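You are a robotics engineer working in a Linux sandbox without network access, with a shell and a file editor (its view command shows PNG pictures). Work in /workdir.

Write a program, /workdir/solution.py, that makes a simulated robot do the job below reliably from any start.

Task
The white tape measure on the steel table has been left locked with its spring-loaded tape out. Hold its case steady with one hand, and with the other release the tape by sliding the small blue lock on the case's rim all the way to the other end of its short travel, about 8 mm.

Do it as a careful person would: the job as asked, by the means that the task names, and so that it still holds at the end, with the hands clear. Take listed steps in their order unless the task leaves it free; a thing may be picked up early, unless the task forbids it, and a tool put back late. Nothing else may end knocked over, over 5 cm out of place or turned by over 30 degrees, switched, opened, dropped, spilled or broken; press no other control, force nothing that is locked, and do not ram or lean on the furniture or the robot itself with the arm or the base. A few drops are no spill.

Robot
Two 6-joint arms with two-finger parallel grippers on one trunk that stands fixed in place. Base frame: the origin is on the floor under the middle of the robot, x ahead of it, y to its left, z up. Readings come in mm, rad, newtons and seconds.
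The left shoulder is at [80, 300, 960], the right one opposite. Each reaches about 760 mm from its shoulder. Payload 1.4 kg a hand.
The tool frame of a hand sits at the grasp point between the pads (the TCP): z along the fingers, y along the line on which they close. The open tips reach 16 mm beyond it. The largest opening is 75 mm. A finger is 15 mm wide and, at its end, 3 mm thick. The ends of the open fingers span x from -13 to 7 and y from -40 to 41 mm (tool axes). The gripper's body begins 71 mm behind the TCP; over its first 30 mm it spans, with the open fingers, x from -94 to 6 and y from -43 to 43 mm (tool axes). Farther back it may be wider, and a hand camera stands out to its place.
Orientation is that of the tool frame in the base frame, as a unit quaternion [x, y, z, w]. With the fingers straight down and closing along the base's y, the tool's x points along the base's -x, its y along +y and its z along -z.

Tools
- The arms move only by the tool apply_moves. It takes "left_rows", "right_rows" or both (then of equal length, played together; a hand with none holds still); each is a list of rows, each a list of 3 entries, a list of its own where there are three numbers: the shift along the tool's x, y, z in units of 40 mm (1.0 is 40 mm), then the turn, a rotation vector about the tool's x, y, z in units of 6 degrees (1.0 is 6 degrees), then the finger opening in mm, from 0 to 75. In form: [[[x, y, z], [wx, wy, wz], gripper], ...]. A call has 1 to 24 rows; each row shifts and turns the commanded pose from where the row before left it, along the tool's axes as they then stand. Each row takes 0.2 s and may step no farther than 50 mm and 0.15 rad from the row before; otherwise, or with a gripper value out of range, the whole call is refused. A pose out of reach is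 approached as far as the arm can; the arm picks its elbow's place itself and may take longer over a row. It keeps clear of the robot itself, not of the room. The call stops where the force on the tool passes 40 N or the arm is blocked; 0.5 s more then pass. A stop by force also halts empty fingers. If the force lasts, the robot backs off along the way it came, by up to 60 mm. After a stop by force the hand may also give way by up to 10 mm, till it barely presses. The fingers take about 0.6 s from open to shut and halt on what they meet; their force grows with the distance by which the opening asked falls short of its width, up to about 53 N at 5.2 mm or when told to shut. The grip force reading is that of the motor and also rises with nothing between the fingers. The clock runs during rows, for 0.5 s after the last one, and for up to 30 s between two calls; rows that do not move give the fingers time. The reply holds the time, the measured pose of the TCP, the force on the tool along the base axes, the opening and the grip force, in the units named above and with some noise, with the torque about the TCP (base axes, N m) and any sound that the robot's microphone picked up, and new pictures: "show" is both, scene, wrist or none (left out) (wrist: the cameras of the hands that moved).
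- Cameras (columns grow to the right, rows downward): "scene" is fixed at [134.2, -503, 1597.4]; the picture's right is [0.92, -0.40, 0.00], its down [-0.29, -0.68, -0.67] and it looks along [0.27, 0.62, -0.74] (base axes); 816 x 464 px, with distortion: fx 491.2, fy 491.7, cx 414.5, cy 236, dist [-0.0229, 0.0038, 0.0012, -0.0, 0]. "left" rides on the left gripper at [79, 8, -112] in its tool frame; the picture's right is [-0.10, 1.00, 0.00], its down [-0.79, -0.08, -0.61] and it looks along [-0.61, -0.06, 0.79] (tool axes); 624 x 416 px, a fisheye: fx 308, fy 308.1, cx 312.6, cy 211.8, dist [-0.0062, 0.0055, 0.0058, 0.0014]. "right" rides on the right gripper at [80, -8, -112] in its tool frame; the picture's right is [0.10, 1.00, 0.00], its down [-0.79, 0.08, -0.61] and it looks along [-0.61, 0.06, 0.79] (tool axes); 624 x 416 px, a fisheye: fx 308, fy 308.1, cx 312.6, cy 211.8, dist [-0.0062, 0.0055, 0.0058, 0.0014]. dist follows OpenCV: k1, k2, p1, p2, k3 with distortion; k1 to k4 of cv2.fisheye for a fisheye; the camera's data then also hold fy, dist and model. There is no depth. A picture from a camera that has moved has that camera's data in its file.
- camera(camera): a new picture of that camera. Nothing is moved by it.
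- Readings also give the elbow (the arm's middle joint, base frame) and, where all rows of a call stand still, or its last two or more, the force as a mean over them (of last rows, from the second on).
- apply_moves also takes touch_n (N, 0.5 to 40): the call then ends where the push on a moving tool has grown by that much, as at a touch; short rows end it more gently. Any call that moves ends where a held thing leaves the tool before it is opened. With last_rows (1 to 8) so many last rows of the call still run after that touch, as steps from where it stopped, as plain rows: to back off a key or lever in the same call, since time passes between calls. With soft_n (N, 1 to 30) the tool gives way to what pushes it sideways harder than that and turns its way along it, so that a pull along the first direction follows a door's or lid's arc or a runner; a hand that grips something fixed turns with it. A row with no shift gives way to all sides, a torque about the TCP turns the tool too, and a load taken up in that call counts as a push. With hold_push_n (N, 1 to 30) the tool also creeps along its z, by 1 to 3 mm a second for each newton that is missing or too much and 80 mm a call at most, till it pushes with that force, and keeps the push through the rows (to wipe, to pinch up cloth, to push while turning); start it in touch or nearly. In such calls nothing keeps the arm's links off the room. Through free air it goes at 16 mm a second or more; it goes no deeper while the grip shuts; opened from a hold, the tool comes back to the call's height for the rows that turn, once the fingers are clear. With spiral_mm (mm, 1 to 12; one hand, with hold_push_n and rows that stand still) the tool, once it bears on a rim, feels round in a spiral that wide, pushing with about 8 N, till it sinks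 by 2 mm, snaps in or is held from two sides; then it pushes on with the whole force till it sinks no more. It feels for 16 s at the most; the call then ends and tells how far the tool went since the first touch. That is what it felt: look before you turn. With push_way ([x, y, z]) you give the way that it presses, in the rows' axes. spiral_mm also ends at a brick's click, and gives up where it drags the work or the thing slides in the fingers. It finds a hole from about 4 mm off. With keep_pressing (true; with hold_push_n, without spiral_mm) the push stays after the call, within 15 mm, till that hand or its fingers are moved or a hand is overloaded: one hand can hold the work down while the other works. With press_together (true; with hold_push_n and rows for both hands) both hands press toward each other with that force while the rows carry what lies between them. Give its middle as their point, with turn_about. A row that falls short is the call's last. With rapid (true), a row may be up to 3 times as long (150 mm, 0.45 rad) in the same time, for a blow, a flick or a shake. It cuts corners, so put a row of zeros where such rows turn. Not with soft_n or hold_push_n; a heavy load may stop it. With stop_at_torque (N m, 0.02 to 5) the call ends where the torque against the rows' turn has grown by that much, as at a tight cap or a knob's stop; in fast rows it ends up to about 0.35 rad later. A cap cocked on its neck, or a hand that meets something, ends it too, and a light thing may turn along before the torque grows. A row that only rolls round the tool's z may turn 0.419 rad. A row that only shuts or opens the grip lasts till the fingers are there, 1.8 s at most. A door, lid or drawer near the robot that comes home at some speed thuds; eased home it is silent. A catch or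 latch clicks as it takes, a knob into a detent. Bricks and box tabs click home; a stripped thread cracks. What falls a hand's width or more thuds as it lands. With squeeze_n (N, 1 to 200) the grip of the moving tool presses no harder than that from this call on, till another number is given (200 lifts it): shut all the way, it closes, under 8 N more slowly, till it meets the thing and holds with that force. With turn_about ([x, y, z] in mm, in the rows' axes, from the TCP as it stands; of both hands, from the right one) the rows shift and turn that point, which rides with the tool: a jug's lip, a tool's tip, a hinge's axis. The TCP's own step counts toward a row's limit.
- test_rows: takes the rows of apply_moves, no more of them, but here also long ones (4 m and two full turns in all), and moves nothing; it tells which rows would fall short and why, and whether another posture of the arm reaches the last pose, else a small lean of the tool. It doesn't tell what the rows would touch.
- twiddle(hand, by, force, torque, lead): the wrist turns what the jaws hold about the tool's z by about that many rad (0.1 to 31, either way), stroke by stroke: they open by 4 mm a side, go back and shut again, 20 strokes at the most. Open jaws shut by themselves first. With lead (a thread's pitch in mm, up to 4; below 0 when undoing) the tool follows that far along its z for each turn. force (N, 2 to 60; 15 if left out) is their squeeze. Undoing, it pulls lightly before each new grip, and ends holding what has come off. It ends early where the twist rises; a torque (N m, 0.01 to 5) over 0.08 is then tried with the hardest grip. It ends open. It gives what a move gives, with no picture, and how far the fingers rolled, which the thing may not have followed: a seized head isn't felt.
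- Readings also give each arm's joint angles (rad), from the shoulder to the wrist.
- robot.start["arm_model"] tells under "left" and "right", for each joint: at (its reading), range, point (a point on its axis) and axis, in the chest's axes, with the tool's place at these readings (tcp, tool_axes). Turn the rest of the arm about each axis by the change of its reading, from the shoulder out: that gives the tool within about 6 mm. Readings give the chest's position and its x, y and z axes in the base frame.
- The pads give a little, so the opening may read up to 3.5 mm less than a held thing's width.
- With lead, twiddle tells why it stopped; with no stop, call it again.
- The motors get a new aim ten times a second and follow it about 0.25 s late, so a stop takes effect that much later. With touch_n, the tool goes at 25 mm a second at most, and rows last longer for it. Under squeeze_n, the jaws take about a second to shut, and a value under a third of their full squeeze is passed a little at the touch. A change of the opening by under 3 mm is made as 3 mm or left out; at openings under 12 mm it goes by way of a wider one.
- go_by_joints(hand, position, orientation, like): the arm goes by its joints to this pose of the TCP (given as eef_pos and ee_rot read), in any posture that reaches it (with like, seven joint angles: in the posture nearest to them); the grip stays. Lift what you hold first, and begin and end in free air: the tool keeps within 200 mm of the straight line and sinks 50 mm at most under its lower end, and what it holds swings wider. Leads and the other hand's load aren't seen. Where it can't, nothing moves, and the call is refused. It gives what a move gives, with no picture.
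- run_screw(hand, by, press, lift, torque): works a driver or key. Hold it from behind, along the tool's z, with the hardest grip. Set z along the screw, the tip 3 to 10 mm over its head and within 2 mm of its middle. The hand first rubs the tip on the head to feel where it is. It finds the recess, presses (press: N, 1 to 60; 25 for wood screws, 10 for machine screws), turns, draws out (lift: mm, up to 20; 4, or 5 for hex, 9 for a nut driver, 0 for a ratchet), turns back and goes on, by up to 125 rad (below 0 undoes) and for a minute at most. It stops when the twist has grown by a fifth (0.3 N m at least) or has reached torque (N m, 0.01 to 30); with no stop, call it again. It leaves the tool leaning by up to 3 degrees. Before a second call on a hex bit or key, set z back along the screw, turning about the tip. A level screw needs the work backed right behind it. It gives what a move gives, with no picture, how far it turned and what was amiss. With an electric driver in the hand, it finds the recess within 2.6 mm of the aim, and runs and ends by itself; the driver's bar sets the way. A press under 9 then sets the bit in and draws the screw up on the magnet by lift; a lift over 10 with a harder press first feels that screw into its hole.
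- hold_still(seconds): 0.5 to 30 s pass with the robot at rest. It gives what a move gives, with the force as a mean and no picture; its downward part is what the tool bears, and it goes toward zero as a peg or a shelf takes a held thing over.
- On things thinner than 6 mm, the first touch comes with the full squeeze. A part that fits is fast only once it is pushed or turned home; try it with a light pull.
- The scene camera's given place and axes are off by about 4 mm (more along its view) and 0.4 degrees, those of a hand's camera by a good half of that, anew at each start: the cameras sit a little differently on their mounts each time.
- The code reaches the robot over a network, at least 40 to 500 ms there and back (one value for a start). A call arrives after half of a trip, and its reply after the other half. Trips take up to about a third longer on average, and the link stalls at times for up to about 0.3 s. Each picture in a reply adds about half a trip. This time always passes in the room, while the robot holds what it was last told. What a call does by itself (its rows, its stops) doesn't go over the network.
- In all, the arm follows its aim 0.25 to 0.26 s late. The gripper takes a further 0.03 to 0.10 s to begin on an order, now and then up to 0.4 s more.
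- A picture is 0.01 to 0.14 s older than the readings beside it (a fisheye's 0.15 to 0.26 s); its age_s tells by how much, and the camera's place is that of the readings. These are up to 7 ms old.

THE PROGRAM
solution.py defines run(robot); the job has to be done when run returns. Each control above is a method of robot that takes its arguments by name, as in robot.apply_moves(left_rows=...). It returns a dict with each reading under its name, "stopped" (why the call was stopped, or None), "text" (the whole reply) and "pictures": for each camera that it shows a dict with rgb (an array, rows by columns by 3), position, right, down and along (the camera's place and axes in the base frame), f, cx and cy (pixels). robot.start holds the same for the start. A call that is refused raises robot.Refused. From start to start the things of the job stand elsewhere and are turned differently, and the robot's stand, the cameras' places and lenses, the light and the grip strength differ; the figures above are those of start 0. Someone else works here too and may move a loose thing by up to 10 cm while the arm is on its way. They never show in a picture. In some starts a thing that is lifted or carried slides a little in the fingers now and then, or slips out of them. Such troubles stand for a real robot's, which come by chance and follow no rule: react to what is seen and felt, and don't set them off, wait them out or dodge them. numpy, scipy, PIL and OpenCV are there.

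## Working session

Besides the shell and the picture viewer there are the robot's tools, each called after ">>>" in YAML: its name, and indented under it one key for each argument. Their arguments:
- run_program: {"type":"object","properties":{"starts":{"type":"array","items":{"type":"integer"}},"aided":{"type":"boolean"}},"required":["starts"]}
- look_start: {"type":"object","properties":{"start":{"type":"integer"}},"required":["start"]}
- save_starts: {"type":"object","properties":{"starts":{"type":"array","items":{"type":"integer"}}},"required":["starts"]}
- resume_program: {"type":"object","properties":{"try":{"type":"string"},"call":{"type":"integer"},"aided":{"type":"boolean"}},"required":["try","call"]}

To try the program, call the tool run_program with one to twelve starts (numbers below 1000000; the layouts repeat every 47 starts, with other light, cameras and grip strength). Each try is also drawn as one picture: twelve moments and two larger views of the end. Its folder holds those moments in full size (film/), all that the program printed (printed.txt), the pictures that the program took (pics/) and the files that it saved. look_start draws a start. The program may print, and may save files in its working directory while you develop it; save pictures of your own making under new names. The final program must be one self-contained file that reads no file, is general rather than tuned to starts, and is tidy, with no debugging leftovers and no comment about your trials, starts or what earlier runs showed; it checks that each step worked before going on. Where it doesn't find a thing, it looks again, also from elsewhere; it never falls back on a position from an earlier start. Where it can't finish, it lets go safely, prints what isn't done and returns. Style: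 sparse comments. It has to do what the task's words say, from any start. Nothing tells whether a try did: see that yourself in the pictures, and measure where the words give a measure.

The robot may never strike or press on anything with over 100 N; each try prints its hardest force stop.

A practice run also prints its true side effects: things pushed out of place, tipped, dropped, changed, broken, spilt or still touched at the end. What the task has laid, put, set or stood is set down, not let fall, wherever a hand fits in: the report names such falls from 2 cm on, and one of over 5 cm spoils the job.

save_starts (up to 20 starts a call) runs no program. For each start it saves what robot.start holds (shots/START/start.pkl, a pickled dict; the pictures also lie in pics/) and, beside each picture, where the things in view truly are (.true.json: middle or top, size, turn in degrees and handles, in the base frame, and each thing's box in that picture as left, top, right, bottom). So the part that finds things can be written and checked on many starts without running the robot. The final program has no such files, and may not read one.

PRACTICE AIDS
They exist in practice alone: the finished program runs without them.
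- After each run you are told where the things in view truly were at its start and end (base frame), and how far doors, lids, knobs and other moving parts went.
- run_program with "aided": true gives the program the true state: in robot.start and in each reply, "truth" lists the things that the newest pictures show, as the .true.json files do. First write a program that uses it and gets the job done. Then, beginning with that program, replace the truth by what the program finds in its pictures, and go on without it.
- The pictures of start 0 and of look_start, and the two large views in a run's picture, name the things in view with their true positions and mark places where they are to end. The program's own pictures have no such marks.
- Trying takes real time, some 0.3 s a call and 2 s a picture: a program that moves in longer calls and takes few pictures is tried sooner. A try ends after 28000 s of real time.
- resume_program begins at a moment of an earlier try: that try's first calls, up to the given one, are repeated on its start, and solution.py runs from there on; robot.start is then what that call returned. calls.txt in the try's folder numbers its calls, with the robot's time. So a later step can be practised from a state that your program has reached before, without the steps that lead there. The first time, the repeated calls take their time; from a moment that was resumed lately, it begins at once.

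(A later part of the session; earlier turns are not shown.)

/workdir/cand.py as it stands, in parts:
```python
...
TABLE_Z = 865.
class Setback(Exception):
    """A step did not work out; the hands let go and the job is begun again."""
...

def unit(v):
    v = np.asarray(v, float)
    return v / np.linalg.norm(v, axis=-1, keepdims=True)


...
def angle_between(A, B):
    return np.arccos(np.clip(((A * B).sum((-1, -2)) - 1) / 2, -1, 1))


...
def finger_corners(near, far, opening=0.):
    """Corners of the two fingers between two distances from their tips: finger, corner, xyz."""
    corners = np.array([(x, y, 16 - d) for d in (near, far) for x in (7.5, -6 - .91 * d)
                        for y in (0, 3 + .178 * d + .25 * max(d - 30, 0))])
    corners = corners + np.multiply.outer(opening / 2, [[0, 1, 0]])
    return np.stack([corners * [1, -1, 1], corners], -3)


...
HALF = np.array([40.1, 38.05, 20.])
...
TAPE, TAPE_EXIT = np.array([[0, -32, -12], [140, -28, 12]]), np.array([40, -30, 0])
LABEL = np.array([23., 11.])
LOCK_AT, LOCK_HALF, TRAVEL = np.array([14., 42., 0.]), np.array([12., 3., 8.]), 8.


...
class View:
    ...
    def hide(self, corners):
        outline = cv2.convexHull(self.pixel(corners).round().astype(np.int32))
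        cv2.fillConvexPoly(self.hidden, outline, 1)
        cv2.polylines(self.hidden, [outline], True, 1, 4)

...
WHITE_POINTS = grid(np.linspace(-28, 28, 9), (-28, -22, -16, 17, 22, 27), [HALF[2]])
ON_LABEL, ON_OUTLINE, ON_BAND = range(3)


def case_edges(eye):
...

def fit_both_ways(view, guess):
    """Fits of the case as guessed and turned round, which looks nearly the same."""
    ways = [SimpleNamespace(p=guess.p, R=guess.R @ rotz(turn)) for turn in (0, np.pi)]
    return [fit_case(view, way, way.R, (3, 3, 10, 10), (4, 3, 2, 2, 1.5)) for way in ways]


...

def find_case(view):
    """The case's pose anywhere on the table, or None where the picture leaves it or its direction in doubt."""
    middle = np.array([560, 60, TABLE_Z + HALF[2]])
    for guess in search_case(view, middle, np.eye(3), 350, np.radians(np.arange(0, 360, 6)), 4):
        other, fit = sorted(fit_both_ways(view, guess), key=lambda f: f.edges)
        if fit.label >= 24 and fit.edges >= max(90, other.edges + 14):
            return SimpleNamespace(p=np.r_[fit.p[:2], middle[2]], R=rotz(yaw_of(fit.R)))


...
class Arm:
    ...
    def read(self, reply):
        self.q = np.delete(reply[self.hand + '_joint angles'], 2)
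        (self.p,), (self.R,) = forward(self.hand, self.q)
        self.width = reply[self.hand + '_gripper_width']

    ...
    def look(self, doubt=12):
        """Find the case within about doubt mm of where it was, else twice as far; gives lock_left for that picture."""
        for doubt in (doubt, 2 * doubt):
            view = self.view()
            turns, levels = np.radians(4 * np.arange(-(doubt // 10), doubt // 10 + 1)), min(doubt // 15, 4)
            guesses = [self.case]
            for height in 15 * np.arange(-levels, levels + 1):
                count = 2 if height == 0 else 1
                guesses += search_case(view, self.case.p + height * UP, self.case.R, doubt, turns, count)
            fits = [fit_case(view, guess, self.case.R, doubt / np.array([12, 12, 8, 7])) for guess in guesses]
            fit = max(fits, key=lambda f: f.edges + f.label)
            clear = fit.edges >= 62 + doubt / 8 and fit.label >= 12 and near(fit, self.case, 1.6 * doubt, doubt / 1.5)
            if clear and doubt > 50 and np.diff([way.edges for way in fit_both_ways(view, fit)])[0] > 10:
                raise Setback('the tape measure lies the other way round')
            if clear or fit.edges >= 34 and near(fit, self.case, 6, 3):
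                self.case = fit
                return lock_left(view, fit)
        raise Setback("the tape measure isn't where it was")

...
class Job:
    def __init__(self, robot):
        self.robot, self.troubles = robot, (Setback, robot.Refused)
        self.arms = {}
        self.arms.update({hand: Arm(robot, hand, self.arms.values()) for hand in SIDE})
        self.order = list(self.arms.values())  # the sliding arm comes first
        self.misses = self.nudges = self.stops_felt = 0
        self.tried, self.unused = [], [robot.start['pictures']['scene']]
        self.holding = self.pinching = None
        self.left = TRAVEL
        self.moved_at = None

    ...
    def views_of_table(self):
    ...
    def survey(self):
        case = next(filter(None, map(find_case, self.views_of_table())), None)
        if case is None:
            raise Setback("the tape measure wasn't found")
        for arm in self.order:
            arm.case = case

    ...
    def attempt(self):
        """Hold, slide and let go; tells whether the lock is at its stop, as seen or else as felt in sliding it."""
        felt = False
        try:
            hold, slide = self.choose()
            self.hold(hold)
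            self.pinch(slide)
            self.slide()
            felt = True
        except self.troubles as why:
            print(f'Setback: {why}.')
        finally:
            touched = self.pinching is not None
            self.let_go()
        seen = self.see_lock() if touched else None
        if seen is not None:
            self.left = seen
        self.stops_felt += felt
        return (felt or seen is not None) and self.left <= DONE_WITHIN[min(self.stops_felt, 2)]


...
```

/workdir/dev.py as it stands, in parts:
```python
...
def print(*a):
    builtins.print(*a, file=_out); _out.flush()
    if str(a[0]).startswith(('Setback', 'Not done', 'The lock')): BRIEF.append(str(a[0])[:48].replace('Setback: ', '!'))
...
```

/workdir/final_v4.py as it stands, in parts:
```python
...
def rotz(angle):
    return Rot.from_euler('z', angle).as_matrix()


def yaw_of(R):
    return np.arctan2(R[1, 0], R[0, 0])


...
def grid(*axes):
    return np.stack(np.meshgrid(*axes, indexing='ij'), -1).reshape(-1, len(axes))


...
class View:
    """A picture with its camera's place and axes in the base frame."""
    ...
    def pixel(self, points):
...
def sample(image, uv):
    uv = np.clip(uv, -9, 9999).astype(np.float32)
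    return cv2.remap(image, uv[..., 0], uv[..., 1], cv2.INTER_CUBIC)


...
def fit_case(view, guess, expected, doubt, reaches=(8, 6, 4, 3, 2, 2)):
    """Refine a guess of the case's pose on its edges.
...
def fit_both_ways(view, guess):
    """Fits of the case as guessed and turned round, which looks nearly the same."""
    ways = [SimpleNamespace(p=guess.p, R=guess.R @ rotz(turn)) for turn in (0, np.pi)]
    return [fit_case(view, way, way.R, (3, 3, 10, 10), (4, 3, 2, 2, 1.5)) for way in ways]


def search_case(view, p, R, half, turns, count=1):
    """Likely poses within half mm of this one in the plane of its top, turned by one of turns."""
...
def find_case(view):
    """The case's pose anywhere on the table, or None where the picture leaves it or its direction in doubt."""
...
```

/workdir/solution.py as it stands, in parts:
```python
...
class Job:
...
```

>>> run_program:
  starts: [307,308,309,310,311,312,313,314,315,316,317,318]
  aided: false

```text
start 307: the program ran to its end; ended at 155 s after 132 calls; force stops 0; side effects: none; picture: runs/045_start307/film.png
truly, at the start (base frame, mm): second tape measure middle [527.0, 143.0, 885.0], turned 38.0 degrees; second tape lock slider middle [512.0, 185.0, 885.0], slid to 8.0 (shut 0.0, open 8.0); second fourth tape length middle [584.0, 146.0, 885.0], slid to 35.5 (shut 0.0, open 220.0); second tape hook middle [637.0, 186.0, 885.0], slid to 90.5 (shut 0.0, open 275.0)
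truly, at the end (base frame, mm): second tape measure middle [527.0, 143.0, 885.0], turned 38.0 degrees; second tape lock slider middle [506.0, 180.0, 885.0], slid to 0.0 (shut 0.0, open 8.0); second tape hook middle [566.0, 130.0, 885.0], slid to -0.0 (shut 0.0, open 275.0)
truly, parts that move: second tape lock slider slides from 0 (shut) to 8 (open) mm: 8 at the start, -0 to 8 on the way, 0 at the end; second fourth tape length slides from 0 (shut) to 220 (open) mm: 35.5 at the start, -0 to 35.5 on the way, -0 at the end; second tape hook slides from 0 (shut) to 275 (open) mm: 90.5 at the start, -0 to 90.5 on the way, -0 at the end
The lock is at the other end of its travel.

start 308: the program ran to its end; ended at 147 s after 131 calls; force stops 0; side effects: none; picture: runs/045_start308/film.png
truly, at the start (base frame, mm): second tape measure middle [620.0, 31.0, 885.0], turned 66.0 degrees; second tape lock slider middle [587.0, 61.0, 885.0], slid to 8.0 (shut 0.0, open 8.0); second tape hook middle [697.0, 120.0, 885.0], slid to 90.5 (shut 0.0, open 275.0); second fourth tape length middle [668.0, 60.0, 885.0], slid to 35.5 (shut 0.0, open 220.0)
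truly, at the end (base frame, mm): second tape measure middle [620.0, 31.0, 885.0], turned 66.0 degrees; second tape lock slider middle [584.0, 53.0, 885.0], slid to 0.0 (shut 0.0, open 8.0); second tape hook middle [661.0, 37.0, 885.0], slid to -0.0 (shut 0.0, open 275.0)
truly, parts that move: second tape lock slider slides from 0 (shut) to 8 (open) mm: 8 at the start, -0 to 8 on the way, 0 at the end; second tape hook slides from 0 (shut) to 275 (open) mm: 90.5 at the start, -0 to 90.5 on the way, -0 at the end; second fourth tape length slides from 0 (shut) to 220 (open) mm: 35.5 at the start, -0 to 35.5 on the way, -0 at the end
The lock is at the other end of its travel.

start 309: the program ran to its end; ended at 169 s after 158 calls; force stops 0; side effects: none; picture: runs/045_start309/film.png
truly, at the start (base frame, mm): second tape measure middle [541.0, 277.0, 885.0], turned -49.0 degrees
truly, at the end (base frame, mm): second tape measure middle [540.0, 277.0, 885.0], turned -48.0 degrees; second tape lock slider middle [575.0, 301.0, 885.0], slid to 0.0 (shut 0.0, open 8.0)
truly, parts that move: second fourth tape length slides from 0 (shut) to 220 (open) mm: 35.5 at the start, -0 to 35.5 on the way, -0 at the end; second tape hook slides from 0 (shut) to 275 (open) mm: 90.5 at the start, -0 to 90.5 on the way, -0 at the end; second tape lock slider slides from 0 (shut) to 8 (open) mm: 8 at the start, 0 to 8 on the way, 0 at the end
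The lock is at the other end of its travel.

start 310: the program ran to its end; ended at 175 s after 149 calls; force stops 0; side effects: none; picture: runs/045_start310/film.png
truly, at the start (base frame, mm): second tape measure middle [513.0, 52.0, 885.0], turned -54.0 degrees; second tape lock slider middle [555.0, 65.0, 885.0], slid to 8.0 (shut 0.0, open 8.0); second tape hook middle [551.0, -59.0, 885.0], slid to 90.5 (shut 0.0, open 275.0); second first tape length middle [493.0, 24.0, 885.0], slid to -0.0 (shut 0.0, open 55.0); second fourth tape length middle [514.0, -5.0, 885.0], slid to 35.5 (shut 0.0, open 220.0)
truly, at the end (base frame, mm): second tape measure middle [513.0, 52.0, 885.0], turned -54.0 degrees; second tape lock slider middle [550.0, 72.0, 885.0], slid to 0.0 (shut 0.0, open 8.0); second tape hook middle [498.0, 14.0, 885.0], slid to -0.0 (shut 0.0, open 275.0)
truly, parts that move: second tape lock slider slides from 0 (shut) to 8 (open) mm: 8 at the start, -0 to 8 on the way, 0 at the end; second tape hook slides from 0 (shut) to 275 (open) mm: 90.5 at the start, -0 to 90.5 on the way, -0 at the end; second first tape length slides from 0 (shut) to 55 (open) mm: -0 at the start, -0 to -0 on the way, -0 at the end; second fourth tape length slides from 0 (shut) to 220 (open) mm: 35.5 at the start, -0 to 35.5 on the way, -0 at the end
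The lock is at the other end of its travel.

start 311: the program ran to its end; ended at 254 s after 128 calls; force stops 0; side effects: none; picture: runs/045_start311/film.png
truly, at the start (base frame, mm): second tape measure middle [541.0, 99.0, 885.0], turned -98.0 degrees; second tape lock slider middle [581.0, 79.0, 885.0], slid to 8.0 (shut 0.0, open 8.0); second fourth tape length middle [503.0, 57.0, 885.0], slid to 35.5 (shut 0.0, open 220.0); second tape hook middle [492.0, -8.0, 885.0], slid to 90.5 (shut 0.0, open 275.0)
truly, at the end (base frame, mm): second tape measure middle [541.0, 99.0, 885.0], turned -98.0 degrees; second tape lock slider middle [581.0, 79.0, 885.0], slid to 8.0 (shut 0.0, open 8.0); second fourth tape length middle [503.0, 57.0, 885.0], slid to 35.5 (shut 0.0, open 220.0); second tape hook middle [492.0, -8.0, 885.0], slid to 90.5 (shut 0.0, open 275.0)
truly, parts that move: second tape lock slider slides from 0 (shut) to 8 (open) mm: 8 at the start, 8 to 8 on the way, 8 at the end; second fourth tape length slides from 0 (shut) to 220 (open) mm: 35.5 at the start, 35.5 to 35.5 on the way, 35.5 at the end; second tape hook slides from 0 (shut) to 275 (open) mm: 90.5 at the start, 90.5 to 90.5 on the way, 90.5 at the end
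Setback: the tape measure lies the other way round.
Setback: the tape measure lies the other way round.
Setback: the tape measure lies the other way round.
Setback: the tape measure lies the other way round.
Setback: the tape measure lies the other way round.
Setback: the tape measure lies the other way round.
Setback: the tape measure lies the other way round.
Not done: the lock isn't known to be at its stop; it may have 8 mm to go.

start 312: the program ran to its end; ended at 289 s after 251 calls; force stops 0; side effects: none; picture: runs/045_start312/film.png
truly, at the start (base frame, mm): second tape measure middle [584.0, 244.0, 885.0], turned -123.0 degrees; second tape lock slider middle [611.0, 209.0, 885.0], slid to 8.0 (shut 0.0, open 8.0); second fourth tape length middle [531.0, 223.0, 885.0], slid to 35.5 (shut 0.0, open 220.0); second tape hook middle [494.0, 168.0, 885.0], slid to 90.5 (shut 0.0, open 275.0)
truly, at the end (base frame, mm): second tape measure middle [564.0, 222.0, 885.0], turned -129.0 degrees; second tape lock slider middle [593.0, 191.0, 885.0], slid to 0.0 (shut 0.0, open 8.0); second tape hook middle [524.0, 226.0, 885.0], slid to -0.0 (shut 0.0, open 275.0)
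truly, parts that move: second tape lock slider slides from 0 (shut) to 8 (open) mm: 8 at the start, -0 to 8 on the way, 0 at the end; second fourth tape length slides from 0 (shut) to 220 (open) mm: 35.5 at the start, -0 to 35.5 on the way, -0 at the end; second tape hook slides from 0 (shut) to 275 (open) mm: 90.5 at the start, -0 to 90.5 on the way, -0 at the end; second third tape length slides from 0 (shut) to 165 (open) mm: -0 at the start, -0 to -0 on the way, -0 at the end; second first tape length slides from 0 (shut) to 55 (open) mm: -0 at the start, -0 to -0 on the way, -0 at the end
The lock is at the other end of its travel.

start 313: the program ran to its end; ended at 185 s after 140 calls; force stops 0; side effects: none; picture: runs/045_start313/film.png
truly, at the start (base frame, mm): second tape measure middle [520.0, -26.0, 885.0], turned 173.0 degrees; second tape lock slider middle [501.0, -66.0, 885.0], slid to 8.0 (shut 0.0, open 8.0); second tape hook middle [412.0, 22.0, 885.0], slid to 90.5 (shut 0.0, open 275.0); second fourth tape length middle [478.0, 12.0, 885.0], slid to 35.5 (shut 0.0, open 220.0); second first tape length middle [513.0, 8.0, 885.0], slid to -0.0 (shut 0.0, open 55.0)
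truly, at the end (base frame, mm): second tape measure middle [520.0, -26.0, 885.0], turned 173.0 degrees; second tape lock slider middle [509.0, -67.0, 885.0], slid to 0.0 (shut 0.0, open 8.0); second tape hook middle [502.0, 11.0, 885.0], slid to -0.0 (shut 0.0, open 275.0)
truly, parts that move: second tape lock slider slides from 0 (shut) to 8 (open) mm: 8 at the start, -0 to 8 on the way, 0 at the end; second tape hook slides from 0 (shut) to 275 (open) mm: 90.5 at the start, -0 to 90.5 on the way, -0 at the end; second fourth tape length slides from 0 (shut) to 220 (open) mm: 35.5 at the start, -0 to 35.5 on the way, -0 at the end; second first tape length slides from 0 (shut) to 55 (open) mm: -0 at the start, -0 to -0 on the way, -0 at the end
The lock is at the other end of its travel.

start 314: the program ran to its end; ended at 155 s after 131 calls; force stops 0; side effects: none; picture: runs/045_start314/film.png
truly, at the start (base frame, mm): second tape measure middle [485.0, 185.0, 885.0], turned 132.0 degrees; second tape lock slider middle [444.0, 168.0, 885.0], slid to 8.0 (shut 0.0, open 8.0); second tape hook middle [436.0, 292.0, 885.0], slid to 90.5 (shut 0.0, open 275.0); second fourth tape length middle [478.0, 241.0, 885.0], slid to 35.5 (shut 0.0, open 220.0)
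truly, at the end (base frame, mm): second tape measure middle [485.0, 185.0, 885.0], turned 132.0 degrees; second tape lock slider middle [450.0, 161.0, 885.0], slid to 0.0 (shut 0.0, open 8.0); second tape hook middle [496.0, 225.0, 885.0], slid to -0.0 (shut 0.0, open 275.0)
truly, parts that move: second tape lock slider slides from 0 (shut) to 8 (open) mm: 8 at the start, -0 to 8 on the way, 0 at the end; second tape hook slides from 0 (shut) to 275 (open) mm: 90.5 at the start, -0 to 90.5 on the way, -0 at the end; second fourth tape length slides from 0 (shut) to 220 (open) mm: 35.5 at the start, -0 to 35.5 on the way, -0 at the end
The lock is at the other end of its travel.

start 315: the program ran to its end; ended at 246 s after 227 calls; force stops 0; side effects: none; picture: runs/045_start315/film.png
truly, at the start (base frame, mm): second tape measure middle [638.0, 12.0, 885.0], turned 129.0 degrees; second tape lock slider middle [597.0, -4.0, 885.0], slid to 8.0 (shut 0.0, open 8.0); second tape hook middle [594.0, 121.0, 885.0], slid to 90.5 (shut 0.0, open 275.0); second fourth tape length middle [634.0, 69.0, 885.0], slid to 35.5 (shut 0.0, open 220.0)
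truly, at the end (base frame, mm): second tape measure middle [638.0, 12.0, 885.0], turned 130.0 degrees; second tape lock slider middle [602.0, -11.0, 885.0], slid to 0.0 (shut 0.0, open 8.0)
truly, parts that move: second tape lock slider slides from 0 (shut) to 8 (open) mm: 8 at the start, -0 to 8 on the way, 0 at the end; second tape hook slides from 0 (shut) to 275 (open) mm: 90.5 at the start, -0 to 90.5 on the way, -0 at the end; second fourth tape length slides from 0 (shut) to 220 (open) mm: 35.5 at the start, -0 to 35.5 on the way, -0 at the end; second first tape length slides from 0 (shut) to 55 (open) mm: -0 at the start, -0 to -0 on the way, -0 at the end; second third tape length slides from 0 (shut) to 165 (open) mm: -0 at the start, -0 to -0 on the way, -0 at the end
Setback: the tape measure lies the other way round.
The lock is at the other end of its travel.

start 316: the program ran to its end; ended at 230 s after 150 calls; force stops 0; side effects: none; picture: runs/045_start316/film.png
truly, at the start (base frame, mm): second tape measure middle [631.0, 31.0, 885.0], turned 24.0 degrees; second tape lock slider middle [626.0, 75.0, 885.0], slid to 8.0 (shut 0.0, open 8.0); second fourth tape length middle [687.0, 21.0, 885.0], slid to 35.5 (shut 0.0, open 220.0); second tape hook middle [748.0, 46.0, 885.0], slid to 90.5 (shut 0.0, open 275.0)
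truly, at the end (base frame, mm): second tape measure middle [630.0, 31.0, 885.0], turned 25.0 degrees; second tape lock slider middle [618.0, 72.0, 885.0], slid to 0.0 (shut 0.0, open 8.0)
truly, parts that move: second tape lock slider slides from 0 (shut) to 8 (open) mm: 8 at the start, -0 to 8 on the way, 0 at the end; second fourth tape length slides from 0 (shut) to 220 (open) mm: 35.5 at the start, -0 to 35.5 on the way, -0 at the end; second tape hook slides from 0 (shut) to 275 (open) mm: 90.5 at the start, -0 to 90.5 on the way, -0 at the end
The lock is at the other end of its travel.

start 317: the program ran to its end; ended at 309 s after 236 calls; force stops 0; side effects: none; picture: runs/045_start317/film.png
truly, at the start (base frame, mm): second tape measure middle [611.0, -29.0, 885.0], turned -51.0 degrees; second tape lock slider middle [652.0, -13.0, 885.0], slid to 8.0 (shut 0.0, open 8.0); second tape hook middle [656.0, -138.0, 885.0], slid to 90.5 (shut 0.0, open 275.0); second fourth tape length middle [615.0, -86.0, 885.0], slid to 35.5 (shut 0.0, open 220.0)
truly, at the end (base frame, mm): second tape measure middle [585.0, -9.0, 885.0], turned -45.0 degrees; second tape lock slider middle [619.0, 16.0, 885.0], slid to 0.0 (shut 0.0, open 8.0)
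truly, parts that move: second tape lock slider slides from 0 (shut) to 8 (open) mm: 8 at the start, 0 to 8 on the way, 0 at the end; second tape hook slides from 0 (shut) to 275 (open) mm: 90.5 at the start, -0 to 90.5 on the way, -0 at the end; second fourth tape length slides from 0 (shut) to 220 (open) mm: 35.5 at the start, -0 to 35.5 on the way, -0 at the end
The lock is at the other end of its travel.

start 318: the program ran to its end; ended at 203 s after 145 calls; force stops 0; side effects: none; picture: runs/045_start318/film.png
truly, at the start (base frame, mm): second tape measure middle [631.0, 77.0, 885.0], turned 31.0 degrees; second tape lock slider middle [621.0, 120.0, 885.0], slid to 8.0 (shut 0.0, open 8.0); second fourth tape length middle [688.0, 73.0, 885.0], slid to 35.5 (shut 0.0, open 220.0); second tape hook middle [745.0, 105.0, 885.0], slid to 90.5 (shut 0.0, open 275.0)
truly, at the end (base frame, mm): second tape measure middle [631.0, 77.0, 885.0], turned 31.0 degrees; second tape lock slider middle [615.0, 116.0, 885.0], slid to 0.0 (shut 0.0, open 8.0); second tape hook middle [668.0, 59.0, 885.0], slid to -0.0 (shut 0.0, open 275.0)
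truly, parts that move: second tape lock slider slides from 0 (shut) to 8 (open) mm: 8 at the start, -0 to 8 on the way, 0 at the end; second fourth tape length slides from 0 (shut) to 220 (open) mm: 35.5 at the start, -0 to 35.5 on the way, -0 at the end; second tape hook slides from 0 (shut) to 275 (open) mm: 90.5 at the start, -0 to 90.5 on the way, -0 at the end
The lock is at the other end of its travel.
```

```bash
cd /workdir && ls runs/045_start311/pics | tr '\n' ' ' | cut -c1-900; echo; cat runs/045_start311/pics/$(ls runs/045_start311/pics | grep json | head -1) | cut -c1-600; echo; ls runs/045_start315/pics | head -30 | tr '\n' ' '; echo; ls shots | wc -l; grep -l "find_case\|fit_both_ways" t*.py
```

```text
000_left.json 000_left.png 000_right.json 000_right.png 000_scene.json 000_scene.png 006_left.json 006_left.png 012_right.json 012_right.png 013_scene.json 013_scene.png 017_left.json 017_left.png 023_left.json 023_left.png 030_left.json 030_left.png 036_right.json 036_right.png 037_scene.json 037_scene.png 041_left.json 041_left.png 047_left.json 047_left.png 054_left.json 054_left.png 060_right.json 060_right.png 063_left.json 063_left.png 070_left.json 070_left.png 076_left.json 076_left.png 082_right.json 082_right.png 086_left.json 086_left.png 092_left.json 092_left.png 098_left.json 098_left.png 104_right.json 104_right.png 107_left.json 107_left.png 114_left.json 114_left.png 119_left.json 119_left.png 125_right.json 125_right.png 129_left.json 129_left.png 135_left.json 135_left.png 140_left.json 140_left.png 146_right.json 146_right.png 149_left.json 149_left.png 155_left.json 

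{"position": [318.0, 306.9, 997.0], "right": [0.1072, 0.9942, 0.006], "down": [0.7847, -0.0884, 0.6135], "along": [0.6105, -0.0611, -0.7897], "f": 308.0, "cx": 312.6, "cy": 211.8, "fy": 308.1, "dist": [-0.0062, 0.0055, 0.0058, 0.0014], "model": "fisheye", "age_s": 0.218}

000_left.json 000_left.png 000_right.json 000_right.png 000_scene.json 000_scene.png 006_left.json 006_left.png 012_right.json 012_right.png 013_scene.json 013_scene.png 016_left.json 016_left.png 026_left.json 026_left.png 032_right.json 032_right.png 035_right.json 035_right.png 042_left.json 042_left.png 048_right.json 048_right.png 049_scene.json 049_scene.png 052_left.json 052_left.png 062_left.json 062_left.png 
60
t35.py
```

```bash
cd /workdir && cat > t38.py <<'E'
import json,sys,glob,numpy as np,cv2
from PIL import Image
import final_v4 as M
def load(f):
    d=json.load(open(f[:-3]+'json')); d['rgb']=np.array(Image.open(f).convert('RGB')); d.setdefault('model','pinhole'); return M.View(d)
tiles=[]
for run,names in (('045_start311',['000_scene','013_scene','017_left','023_left','041_left','047_left']),('045_start315',['000_scene','013_scene','016_left','026_left','032_right','035_right'])):
    row=[]
    for n in names:
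        v=load(f'runs/{run}/pics/{n}.png'); mid=np.array([560,60,885.]); out=[]; best=None
        for g in M.search_case(v,mid,np.eye(3),350,np.radians(np.arange(0,360,6)),2):
            fs=M.fit_both_ways(v,g); out.append(' '.join('(%d,%d,%d°: %d/%d)'%(*f.p[:2],np.degrees(M.yaw_of(f.R)),f.edges,f.label) for f in fs))
            f=max(fs,key=lambda f:f.edges)
            if best is None or f.edges>best.edges: best=f
        print(run,n,' | '.join(out))
        u=v.pixel(best.p); h=45 if 'scene' in n else 110
        im=cv2.getRectSubPix(v.rgb,(2*h,2*h),tuple(map(float,u))); row.append(cv2.resize(im,(250,250),interpolation=cv2.INTER_CUBIC))
    tiles.append(np.hstack(row))
Image.fromarray(np.vstack(tiles).clip(0,255).astype(np.uint8)).save('view/sheet.png')
E
python3 t38.py
```

```text
045_start311 000_scene (549,102,-97°: 134/56) (549,101,82°: 131/59) | (504,119,88°: 30/0) (504,127,-90°: 32/0)
045_start311 013_scene (550,100,-98°: 124/57) (551,98,81°: 116/59) | (503,317,179°: 20/0) (501,316,-8°: 18/0)
045_start311 017_left (552,68,80°: 122/59) (552,67,-99°: 179/56) | (457,63,89°: 38/27) (457,69,-90°: 33/24)
045_start311 023_left (579,68,81°: 62/34) (595,62,-101°: 56/14) | (477,104,78°: 0/0) (477,104,-102°: 0/0)
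045_start311 041_left (552,68,80°: 123/58) (553,67,-100°: 181/57) | (449,74,90°: 29/20) (452,74,-90°: 30/23)
045_start311 047_left (581,66,81°: 64/34) (598,58,-97°: 63/15) | (472,79,-96°: 0/0) (472,79,83°: 0/0)
045_start315 000_scene (638,10,129°: 102/59) (636,13,-50°: 105/60) | (335,163,-67°: 50/34) (335,166,112°: 43/34)
045_start315 013_scene (717,102,172°: 42/14) (716,103,-5°: 31/14) | (375,72,111°: 41/32) (377,72,-71°: 0/0)
045_start315 016_left (690,-15,127°: 115/52) (650,0,-50°: 135/57) | (664,0,136°: 130/41) (654,1,-45°: 117/49)
045_start315 026_left (654,7,-50°: 96/48) (646,15,129°: 120/49) | (419,265,90°: 31/12) (438,249,-90°: 21/12)
045_start315 032_right (657,31,-48°: 105/52) (642,15,129°: 120/48) | (429,-82,97°: 28/0) (429,-81,-78°: 0/0)
045_start315 035_right (636,16,129°: 150/57) (636,16,-49°: 110/59) | (626,7,127°: 49/15) (624,6,-56°: 40/13)
```

View /workdir/view/sheet.png

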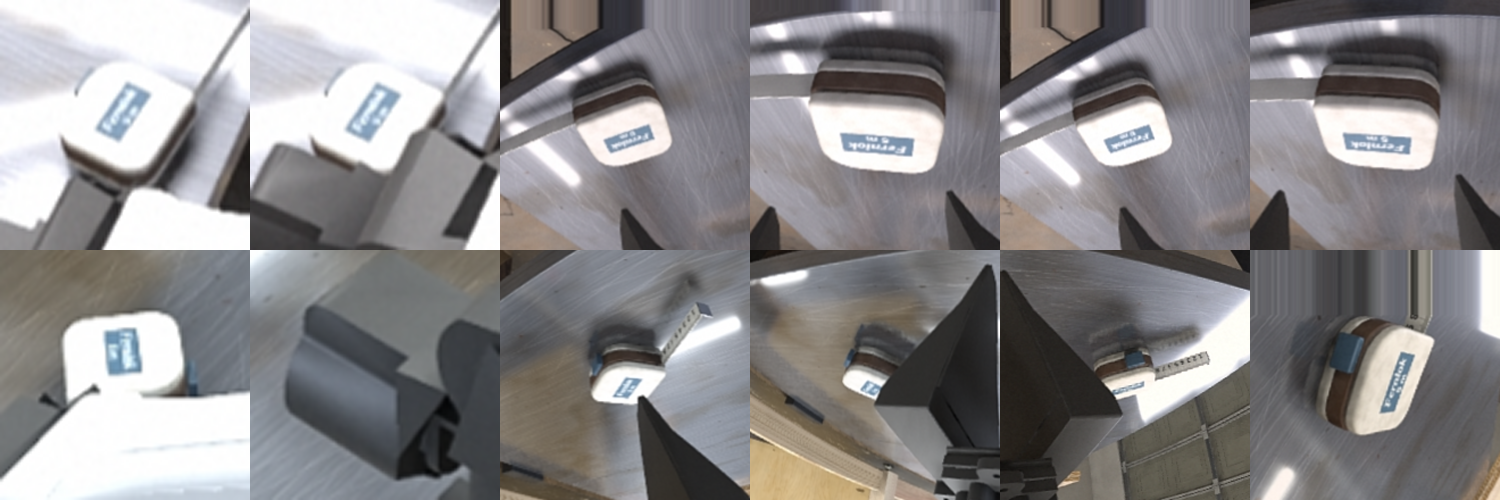

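```bash
cd /workdir && cat > t39.py <<'E'
import json,sys,glob,numpy as np,cv2
from PIL import Image
from types import SimpleNamespace as S
import final_v4 as M
np.set_printoptions(precision=1,suppress=True)
def load(f):
    d=json.load(open(f[:-3]+'json')); d['rgb']=np.array(Image.open(f).convert('RGB')); d.setdefault('model','pinhole'); return M.View(d)
sh=lambda f:'(%s %d° tilt %s: %d/%d)'%(f.p,np.degrees(M.yaw_of(f.R)),np.degrees(f.R[:2,2]),f.edges,f.label)
for a,b in (('017','023'),('041','047'),('063','070')):
    case=M.find_case(load(f'runs/045_start311/pics/{a}_left.png')); print(case.p,np.degrees(M.yaw_of(case.R)))
    view=load(f'runs/045_start311/pics/{b}_left.png'); doubt=60
    turns, levels = np.radians(4 * np.arange(-(doubt // 10), doubt // 10 + 1)), min(doubt // 15, 4)
    guesses=[case]
    for h in 15*np.arange(-levels,levels+1): guesses+=M.search_case(view,case.p+h*M.UP,case.R,doubt,turns,2 if h==0 else 1)
    fits=[M.fit_case(view,g,case.R,doubt/np.array([12,12,8,7])) for g in guesses]
    fit=max(fits,key=lambda f:f.edges+f.label); print('  best',sh(fit),'both',*map(sh,M.fit_both_ways(view,fit)))
E
python3 t39.py; cat t35.py | head -40
```

```text
[553.   67.7 885. ] -99.96053817475695
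  best ([547.4  81.9 903.6] -100° tilt [-4.6  2.3]: 192/60) both ([547.4  81.8 903.6] -100° tilt [-4.6  2.3]: 188/58) ([547.3  81.9 903.6] 79° tilt [-4.6  2.2]: 126/60)
[553.1  67.9 885. ] -100.17869418737529
  best ([547.3  80.6 904.2] -100° tilt [-4.6  2.4]: 192/59) both ([547.3  80.6 904.2] -100° tilt [-4.6  2.4]: 186/57) ([546.8  80.9 904.4] 80° tilt [-4.5  2. ]: 122/59)
[552.5  68.2 885. ] 80.36673930193324
  best ([548.2  79.3 907.1] 80° tilt [-4.4  1.6]: 124/58) both ([548.5  79.2 907. ] 79° tilt [-4.5  1.8]: 121/58) ([548.8  78.9 906.8] -100° tilt [-4.6  2.4]: 180/58)
import glob,pickle,os,json,re,time
import numpy as np
from PIL import Image
from multiprocessing import Pool
import cand as S
from t32 import truth
def rate(name,v,t):
    t0=time.time(); c=S.find_case(v)
    if c is None: return name,None,None
    return name,round(float(np.hypot(*(c.p[:2]-t[:2])))),round((np.degrees(S.yaw_of(c.R))-t[2]+180)%360-180)
def one(job):
    kind,run=job; out=[]
    if kind=='views':
        views,t=pickle.load(open(run+'/views.pkl','rb')); t=t[0]['centre'][:2]+[t[0]['yaw']]
        for i,e in enumerate(views):
            v=S.View(e['lens']); v.eye,v.axes,v.hidden=e['eye'],e['axes'],e['hidden']
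            out.append(('wrist' if i else 'home',*rate(run[-3:]+f'/{i}',v,t)))
        fs=[run+'/pics/000_scene.png']
    else:
        t=truth(run); fs=sorted(glob.glob(run+'/pics/*_scene.png'))[:2]
    for k,f in zip(('start','home'),fs):
        pic=json.load(open(f[:-3]+'json')); pic['rgb']=np.array(Image.open(f).convert('RGB'))
        out.append((k,*rate(run[5:],S.View(pic),t)))
    return out
if __name__=='__main__':
    runs={}
    for r in sorted(glob.glob('runs/*_start*')):
        if truth(r): runs[r.split('start')[1]]=r
    jobs=[('views',r) for r in sorted(glob.glob('runs/033_*'))]+[('run',r) for r in runs.values()]
    with Pool(2) as p: out=sum(p.map(one,jobs,1),[])
    for k in ('start','home','wrist'):
        o=[x for x in out if x[0]==k]; g=[x for x in o if x[2] is not None]
        print(k,len(o),'found',len(g),'dist',np.percentile([x[2] for x in g],[50,90,100]),'yaw',np.percentile([abs(x[3]) for x in g],[50,90,100]),'none',[x[1] for x in o if x[2] is None], 'bad',[x for x in g if x[2]>50 or abs(x[3])>8])
```

```bash
cd /workdir && cat > t40.py <<'E'
import json,glob,pickle,numpy as np,cv2
from PIL import Image
from types import SimpleNamespace as S
from multiprocessing import Pool
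import final_v4 as M
lay=pickle.load(open('lay.pkl','rb'))
def load(f):
    d=json.load(open(f[:-3]+'json')); d['rgb']=np.array(Image.open(f).convert('RGB')); d.setdefault('model','pinhole'); return M.View(d)
def one(run):
    s=int(run.split('start')[1]); c,y=lay[s%47]; v=load(run+'/pics/000_scene.png')
    g=M.search_case(v,c,M.rotz(np.radians(y)),20,[0.])[0]; f=M.fit_case(v,g,g.R,(3,3,10,10),(4,3,2,2,1.5))
    pts=M.grid(np.arange(14,-14,-.25),np.arange(-26,26,.25),[20.])[:,[1,0,2]].reshape(112,208,3)
    return s,f.edges,f.label,M.sample(v.rgb,v.pixel(f.p+pts@f.R.T))
if __name__=='__main__':
    runs={r.split('start')[1]:r for r in sorted(glob.glob('runs/*_start*'))}
    with Pool(2) as p: out=p.map(one,runs.values())
    good=[o for o in out if o[2]>=45]; print(len(out),len(good))
    mean=np.mean([o[3] for o in good],0); tiles=[mean]+[o[3] for o in good[::len(good)//11][:11]]
    Image.fromarray(np.vstack([np.hstack(tiles[i:i+4]) for i in (0,4,8)]).clip(0,255).astype(np.uint8)).save('view/sheet.png')
    d=mean[...,0]-mean[::-1,::-1,0]; print(np.round(d[12:56:4,20:190:12]).astype(int))
E
python3 t40.py
```

```text
multiprocessing.pool.RemoteTraceback: 
"""
Traceback (most recent call last):
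  File "/workdir/t40.py", line 10, in one
    s=int(run.split('start')[1]); c,y=lay[s%47]; v=load(run+'/pics/000_scene.png')
                                                   ~~~~^^^^^^^^^^^^^^^^^^^^^^^^^^^
  File "/workdir/t40.py", line 8, in load
    d=json.load(open(f[:-3]+'json')); d['rgb']=np.array(Image.open(f).convert('RGB')); d.setdefault('model','pinhole'); return M.View(d)
                ~~~~^^^^^^^^^^^^^^^
FileNotFoundError: [Errno 2] No such file or directory: 'runs/012_start15/pics/000_scene.json'
"""

The above exception was the direct cause of the following exception:

Traceback (most recent call last):
  File "/workdir/t40.py", line 16, in <module>
    with Pool(2) as p: out=p.map(one,runs.values())
                           ~~~~~^^^^^^^^^^^^^^^^^^^
FileNotFoundError: [Errno 2] No such file or directory: 'runs/012_start15/pics/000_scene.json'
```

View /workdir/view/sheet.png

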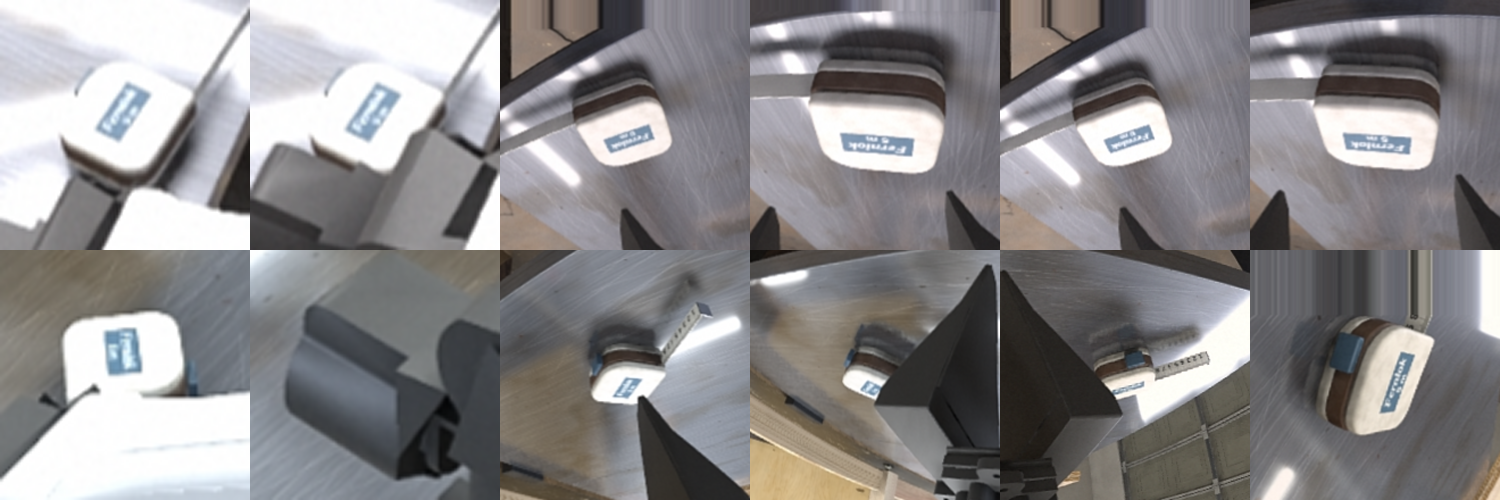

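```bash
cd /workdir && sed -i "s#for r in sorted(glob.glob('runs/\*_start\*'))}#for r in sorted(glob.glob('runs/*_start*')) if glob.glob(r+'/pics/000_scene.json')}#" t40.py && python3 t40.py 2>&1 | tail -14
```

```text
167 158
[[ 11  12  12  12  12   5   9  11   9  10  10   9   9   9  10]
 [  9   8   7   8   7  -7  -6   0  -2  -5   6   6   7   7   6]
 [  4   5   9   7  -2 -41 -39 -26 -32 -32   1   1  11   2   0]
 [  3  15  34  23  -6 -70 -65 -45 -59 -28   3   0  36   3  -3]
 [  3  31  64  46  -4 -77 -73 -46 -65  -3   8   3  64   7  -3]
 [  3  38  66  45  15 -63 -61 -25 -36   0  19  16  78  18  -3]
 [  3  42  62  32  56 -12  -8  30  16   2  48  49  87  39  -3]
 [  3  50  74  34  88  49  49  79  48  22  77  80  99  47  -3]
 [  2  58  72  45  90  70  54  89  70  59  87  94 108  42  -4]
 [  2  60  42  41  70  60  31  76  84  83  80  93 101  43  -3]
 [  3  42   4   9  40  28  -3  43  75  66  49  75  71  29  -3]]
```

View /workdir/view/sheet.png

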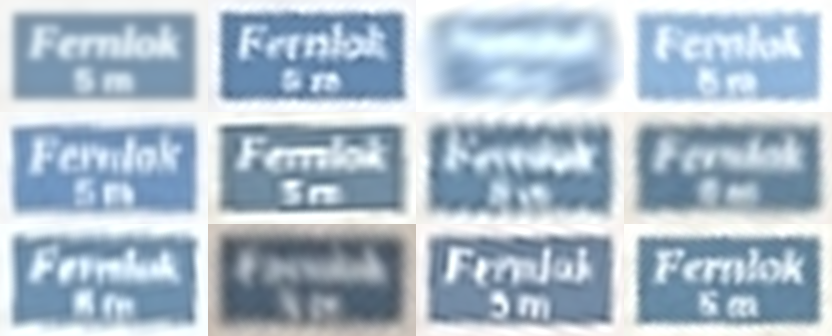

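```bash
cd /workdir && python3 - <<'E'
import glob
def sub(old,new):
    hit=[f for f in glob.glob('src/*.py') if old in open(f).read()]
    assert len(hit)==1,(old,hit)
    t=open(hit[0]).read(); assert t.count(old)==1; open(hit[0],'w').write(t.replace(old,new))
sub('''LABEL = np.array([23., 11.])
''','''LABEL = np.array([23., 11.])
NAME = grid(np.r_[-18:-8, 9:19], np.arange(1.5, 6), [HALF[2]])  # white print, which only the lock's side of it has
''')
sub('''def fit_both_ways(view, guess):
    """Fits of the case as guessed and turned round, which looks nearly the same."""
    ways = [SimpleNamespace(p=guess.p, R=guess.R @ rotz(turn)) for turn in (0, np.pi)]
    return [fit_case(view, way, way.R, (3, 3, 10, 10), (4, 3, 2, 2, 1.5)) for way in ways]
''','''def print_contrast(view, case):
    """How much lighter the label is where the name should be than across from there."""
    uv = view.pixel(case.p + np.stack([NAME, NAME * [1, -1, 1]]) @ case.R.T)
    name, across = sample(view.rgb[..., 0], uv).clip(1)
    return np.median(np.log(name / across) * ~sample(view.hidden, uv).any(0))


def fit_either_way(view, guess):
    """Fit the case as guessed or turned round, which looks nearly the same; also gives that fit's lead."""
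    for _ in range(2):
        ways = [SimpleNamespace(p=guess.p, R=guess.R @ rotz(turn)) for turn in (0, np.pi)]
        fits = [fit_case(view, way, way.R, (3, 3, 10, 10), (4, 3, 2, 2, 1.5)) for way in ways]
        guess = max(fits, key=lambda f: f.edges)
    scores = [fit.edges + 60 * print_contrast(view, fit) for fit in fits]
    return fits[np.argmax(scores)], np.ptp(scores)
''')
sub('''def find_case(view):
    """The case's pose anywhere on the table, or None where the picture leaves it or its direction in doubt."""
    middle = np.array([560, 60, TABLE_Z + HALF[2]])
    for guess in search_case(view, middle, np.eye(3), 350, np.radians(np.arange(0, 360, 6)), 4):
        other, fit = sorted(fit_both_ways(view, guess), key=lambda f: f.edges)
        if fit.label >= 24 and fit.edges >= max(90, other.edges + 14):
            return SimpleNamespace(p=np.r_[fit.p[:2], middle[2]], R=rotz(yaw_of(fit.R)))
''','''def on_table(case):
    return SimpleNamespace(p=np.r_[case.p[:2], TABLE_Z + HALF[2]], R=rotz(yaw_of(case.R)))


def find_case(view):
    """The case's pose anywhere on the table, or None where the picture leaves it or its direction in doubt."""
    middle = np.array([560, 60, TABLE_Z + HALF[2]])
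    for guess in search_case(view, middle, np.eye(3), 350, np.radians(np.arange(0, 360, 6)), 4):
        fit, lead = fit_either_way(view, guess)
        if fit.label >= 24 and fit.edges >= 90 and lead > CLEAR_LEAD:
            return on_table(fit)
''')
sub('''ON_LABEL, ON_OUTLINE, ON_BAND = range(3)
''','''ON_LABEL, ON_OUTLINE, ON_BAND = range(3)
CLEAR_LEAD = 25  # edge points
''')
sub('''            if clear and doubt > 50 and np.diff([way.edges for way in fit_both_ways(view, fit)])[0] > 10:
                raise Setback('the tape measure lies the other way round')
''','''            if clear and doubt > 50:
                better, lead = fit_either_way(view, fit)
                if lead > CLEAR_LEAD and angle_between(better.R, fit.R) > 2:
                    raise TurnedRound(on_table(better))
''')
sub('''def unit(v):''','''class TurnedRound(Setback):
    """A close look has shown the case to lie the other way round."""

    def __init__(self, case):
        super().__init__('the tape measure lies the other way round')
        self.case = case


def unit(v):''')
sub('''        case = next(filter(None, map(find_case, self.views_of_table())), None)
''','''        case, self.just_seen = self.just_seen or next(filter(None, map(find_case, self.views_of_table())), None), None
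''')
sub('''        self.holding = self.pinching = None
        self.left = TRAVEL
''','''        self.holding = self.pinching = self.just_seen = None
        self.left = TRAVEL
''')
sub('''        except self.troubles as why:
            print(f'Setback: {why}.')
        finally:''','''        except self.troubles as why:
            print(f'Setback: {why}.')
            self.just_seen = why.case if isinstance(why, TurnedRound) else None
        finally:''')
E
cat src/[a-e]_*.py | grep -v 'self\.note(' > cand.py; awk 'length>120' cand.py
cat > t41.py <<'E'
import json,glob,pickle,os,numpy as np
from PIL import Image
from types import SimpleNamespace as S
from multiprocessing import Pool
import cand as M, final_v4 as O
lay=pickle.load(open('lay.pkl','rb'))
def load(f):
    d=json.load(open(f[:-3]+'json')); d['rgb']=np.array(Image.open(f).convert('RGB')); d.setdefault('model','pinhole'); return M.View(d)
def rate(v,c,y):
    out=[]
    for K in (O,M):
        f=K.find_case(v); out.append('none' if f is None else 'ok' if np.hypot(*(f.p-c)[:2])<55 and abs((np.degrees(M.yaw_of(f.R))-y+180)%360-180)<12 else 'BAD')
    return out
def one(job):
    kind,f=job; c,y=lay[int(f.split('/')[1].split('start')[1])%47]
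    if kind=='pkl':
        out=[]
        for i,e in enumerate(pickle.load(open(f,'rb'))[0]):
            v=M.View(e['lens']); v.eye,v.axes,v.hidden=e['eye'],e['axes'],e['hidden']; out.append(('wrist',f[9:-10]+'/%d'%i,*rate(v,c,y)))
        return out
    v=load(f); out=[(kind,f[9:].replace('/pics','')[:-4],*rate(v,c,y))]
    if kind=='wrist':
        for k in range(4):
            v=load(f); v.eye=v.eye+np.random.default_rng(k).normal(0,[3,3,6]); out.append(('jitter',out[0][1],*rate(v,c,y)))
    return out
if __name__=='__main__':
    runs={r.split('start')[1]:r for r in sorted(glob.glob('runs/*_start*')) if glob.glob(r+'/pics/000_scene.json')}
    jobs=[('pkl',f) for f in glob.glob('runs/033_*/views.pkl')]
    for r in runs.values():
        fs=sorted(glob.glob(r+'/pics/*_scene.png')); jobs.append(('start',fs[0]))
        if r[5:8]>='038' and len(fs)>1 and int(os.path.basename(fs[1])[:3])<16: jobs.append(('home',fs[1]))
    jobs+=[('wrist',f'runs/045_start311/pics/{n}_left.png') for n in ('017','041','063','086','107','129','149')]+[('wrist',f'runs/045_start315/pics/{n}.png') for n in ('016_left','035_right','052_left')]
    with Pool(2) as p: out=sum(p.map(one,jobs,1),[])
    for k in ('start','home','wrist','jitter'):
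        o=[x for x in out if x[0]==k]
        for i,n in ((2,'old'),(3,'new')): print(k,n,len(o),'ok',sum(x[i]=='ok' for x in o),'BAD',sorted({x[1] for x in o if x[i]=='BAD'}),'none',[x[1] for x in o if x[i]=='none'][:9] if i==3 else sum(x[i]=='none' for x in o))
E
time timeout 570 python3 t41.py
```

```text
start old 167 ok 162 BAD [] none 5
start new 167 ok 166 BAD [] none ['start284/000_scene']
home old 5 ok 2 BAD [] none 3
home new 5 ok 3 BAD [] none ['start297/013_scene', 'start315/013_scene']
wrist old 70 ok 60 BAD ['start311/063_left', 'start315/016_left'] none 8
wrist new 70 ok 62 BAD [] none ['start176/0', 'start183/2', 'start183/4', 'start188/0', 'start182/0', 'start150/0', 'start171/2', 'start148/0']
jitter old 40 ok 23 BAD ['start311/017_left', 'start311/063_left', 'start311/086_left', 'start311/107_left', 'start311/129_left', 'start311/149_left', 'start315/016_left'] none 1
jitter new 40 ok 39 BAD [] none ['start311/041_left']
real	7m10.290s
user	13m32.042s
sys	0m27.882s
```

```bash
cd /workdir && python3 - <<'E'
f='src/e_job.py'; t=open(f).read()
t=t.replace('''        case, self.just_seen = self.just_seen or next(filter(None, map(find_case, self.views_of_table())), None), None
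''','''        case = self.just_seen or next(filter(None, map(find_case, self.views_of_table())), None)
        self.just_seen = None
''')
t=t.replace('''            self.just_seen = why.case if isinstance(why, TurnedRound) else None
''','''            if isinstance(why, TurnedRound):
                self.just_seen = why.case
''')
open(f,'w').write(t)
E
cat src/[a-e]_*.py | grep -v 'self\.note(' > cand.py; awk 'length>120' cand.py
cat > t42.py <<'E'
import glob,pickle,numpy as np,collections
from types import SimpleNamespace as S
from multiprocessing import Pool
import cand as M
def one(f):
    L=pickle.load(open(f,'rb')); es=[e for e in L if e['tag']=='first_look' and e['ok']][::2][:2]; out=[]
    for e in es:
        v=M.View(e['lens']); v.eye,v.axes=e['eye'],e['axes']
        for fi in M.finger_corners(0,50,e['width']): v.hide(e['p']+fi@e['R'].T)
        for turn in (0,np.pi):
            a=S(view=lambda:v,case=S(p=e['prior'][0],R=e['prior'][1]@M.rotz(turn)))
            try: M.Arm.look(a,60); r='kept'
            except M.TurnedRound as w: r='turned %s'%('right' if M.angle_between(w.case.R,e['fit'][1])<.2 else 'WRONG')
            except M.Setback: r='lost'
            out.append((turn>0,r,f[5:-8]))
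    return out
if __name__=='__main__':
    fs=sorted(glob.glob('runs/0[34]*/log.pkl'))[::-1][:50]
    with Pool(2) as p: out=sum(p.map(one,fs,1),[])
    print(collections.Counter(o[:2] for o in out)); print([o for o in out if o[:2] not in ((False,'kept'),(True,'turned right'))][:10])
E
time timeout 570 python3 t42.py
```

```text
Counter({(False, 'kept'): 80, (True, 'turned right'): 80, (False, 'turned WRONG'): 2, (True, 'kept'): 2})
[(False, 'turned WRONG', '032_start235'), (True, 'kept', '032_start235'), (False, 'turned WRONG', '032_start235'), (True, 'kept', '032_start235')]
real	1m47.112s
user	3m16.287s
sys	0m1.461s
```

```bash
cd /workdir && cat > x6.py <<'E'


_survey = Job.survey
def survey(s):
    first = bool(s.unused); _survey(s)
    if first and abs(s.order[0].case.p[0] - 631) < 20 and abs(s.order[0].case.p[1] - 77) < 20:
        c = s.order[0].case; BRIEF.append('FORCED FLIP')
        for a in s.order: a.case = SimpleNamespace(p=c.p, R=c.R @ rotz(np.pi))
Job.survey = survey
E
cat src/[a-e]_*.py dev.py x6.py > solution.py; python3 -c "import solution"; rm -rf src_v11; cp -r src src_v11
```

```text
(no output)
```

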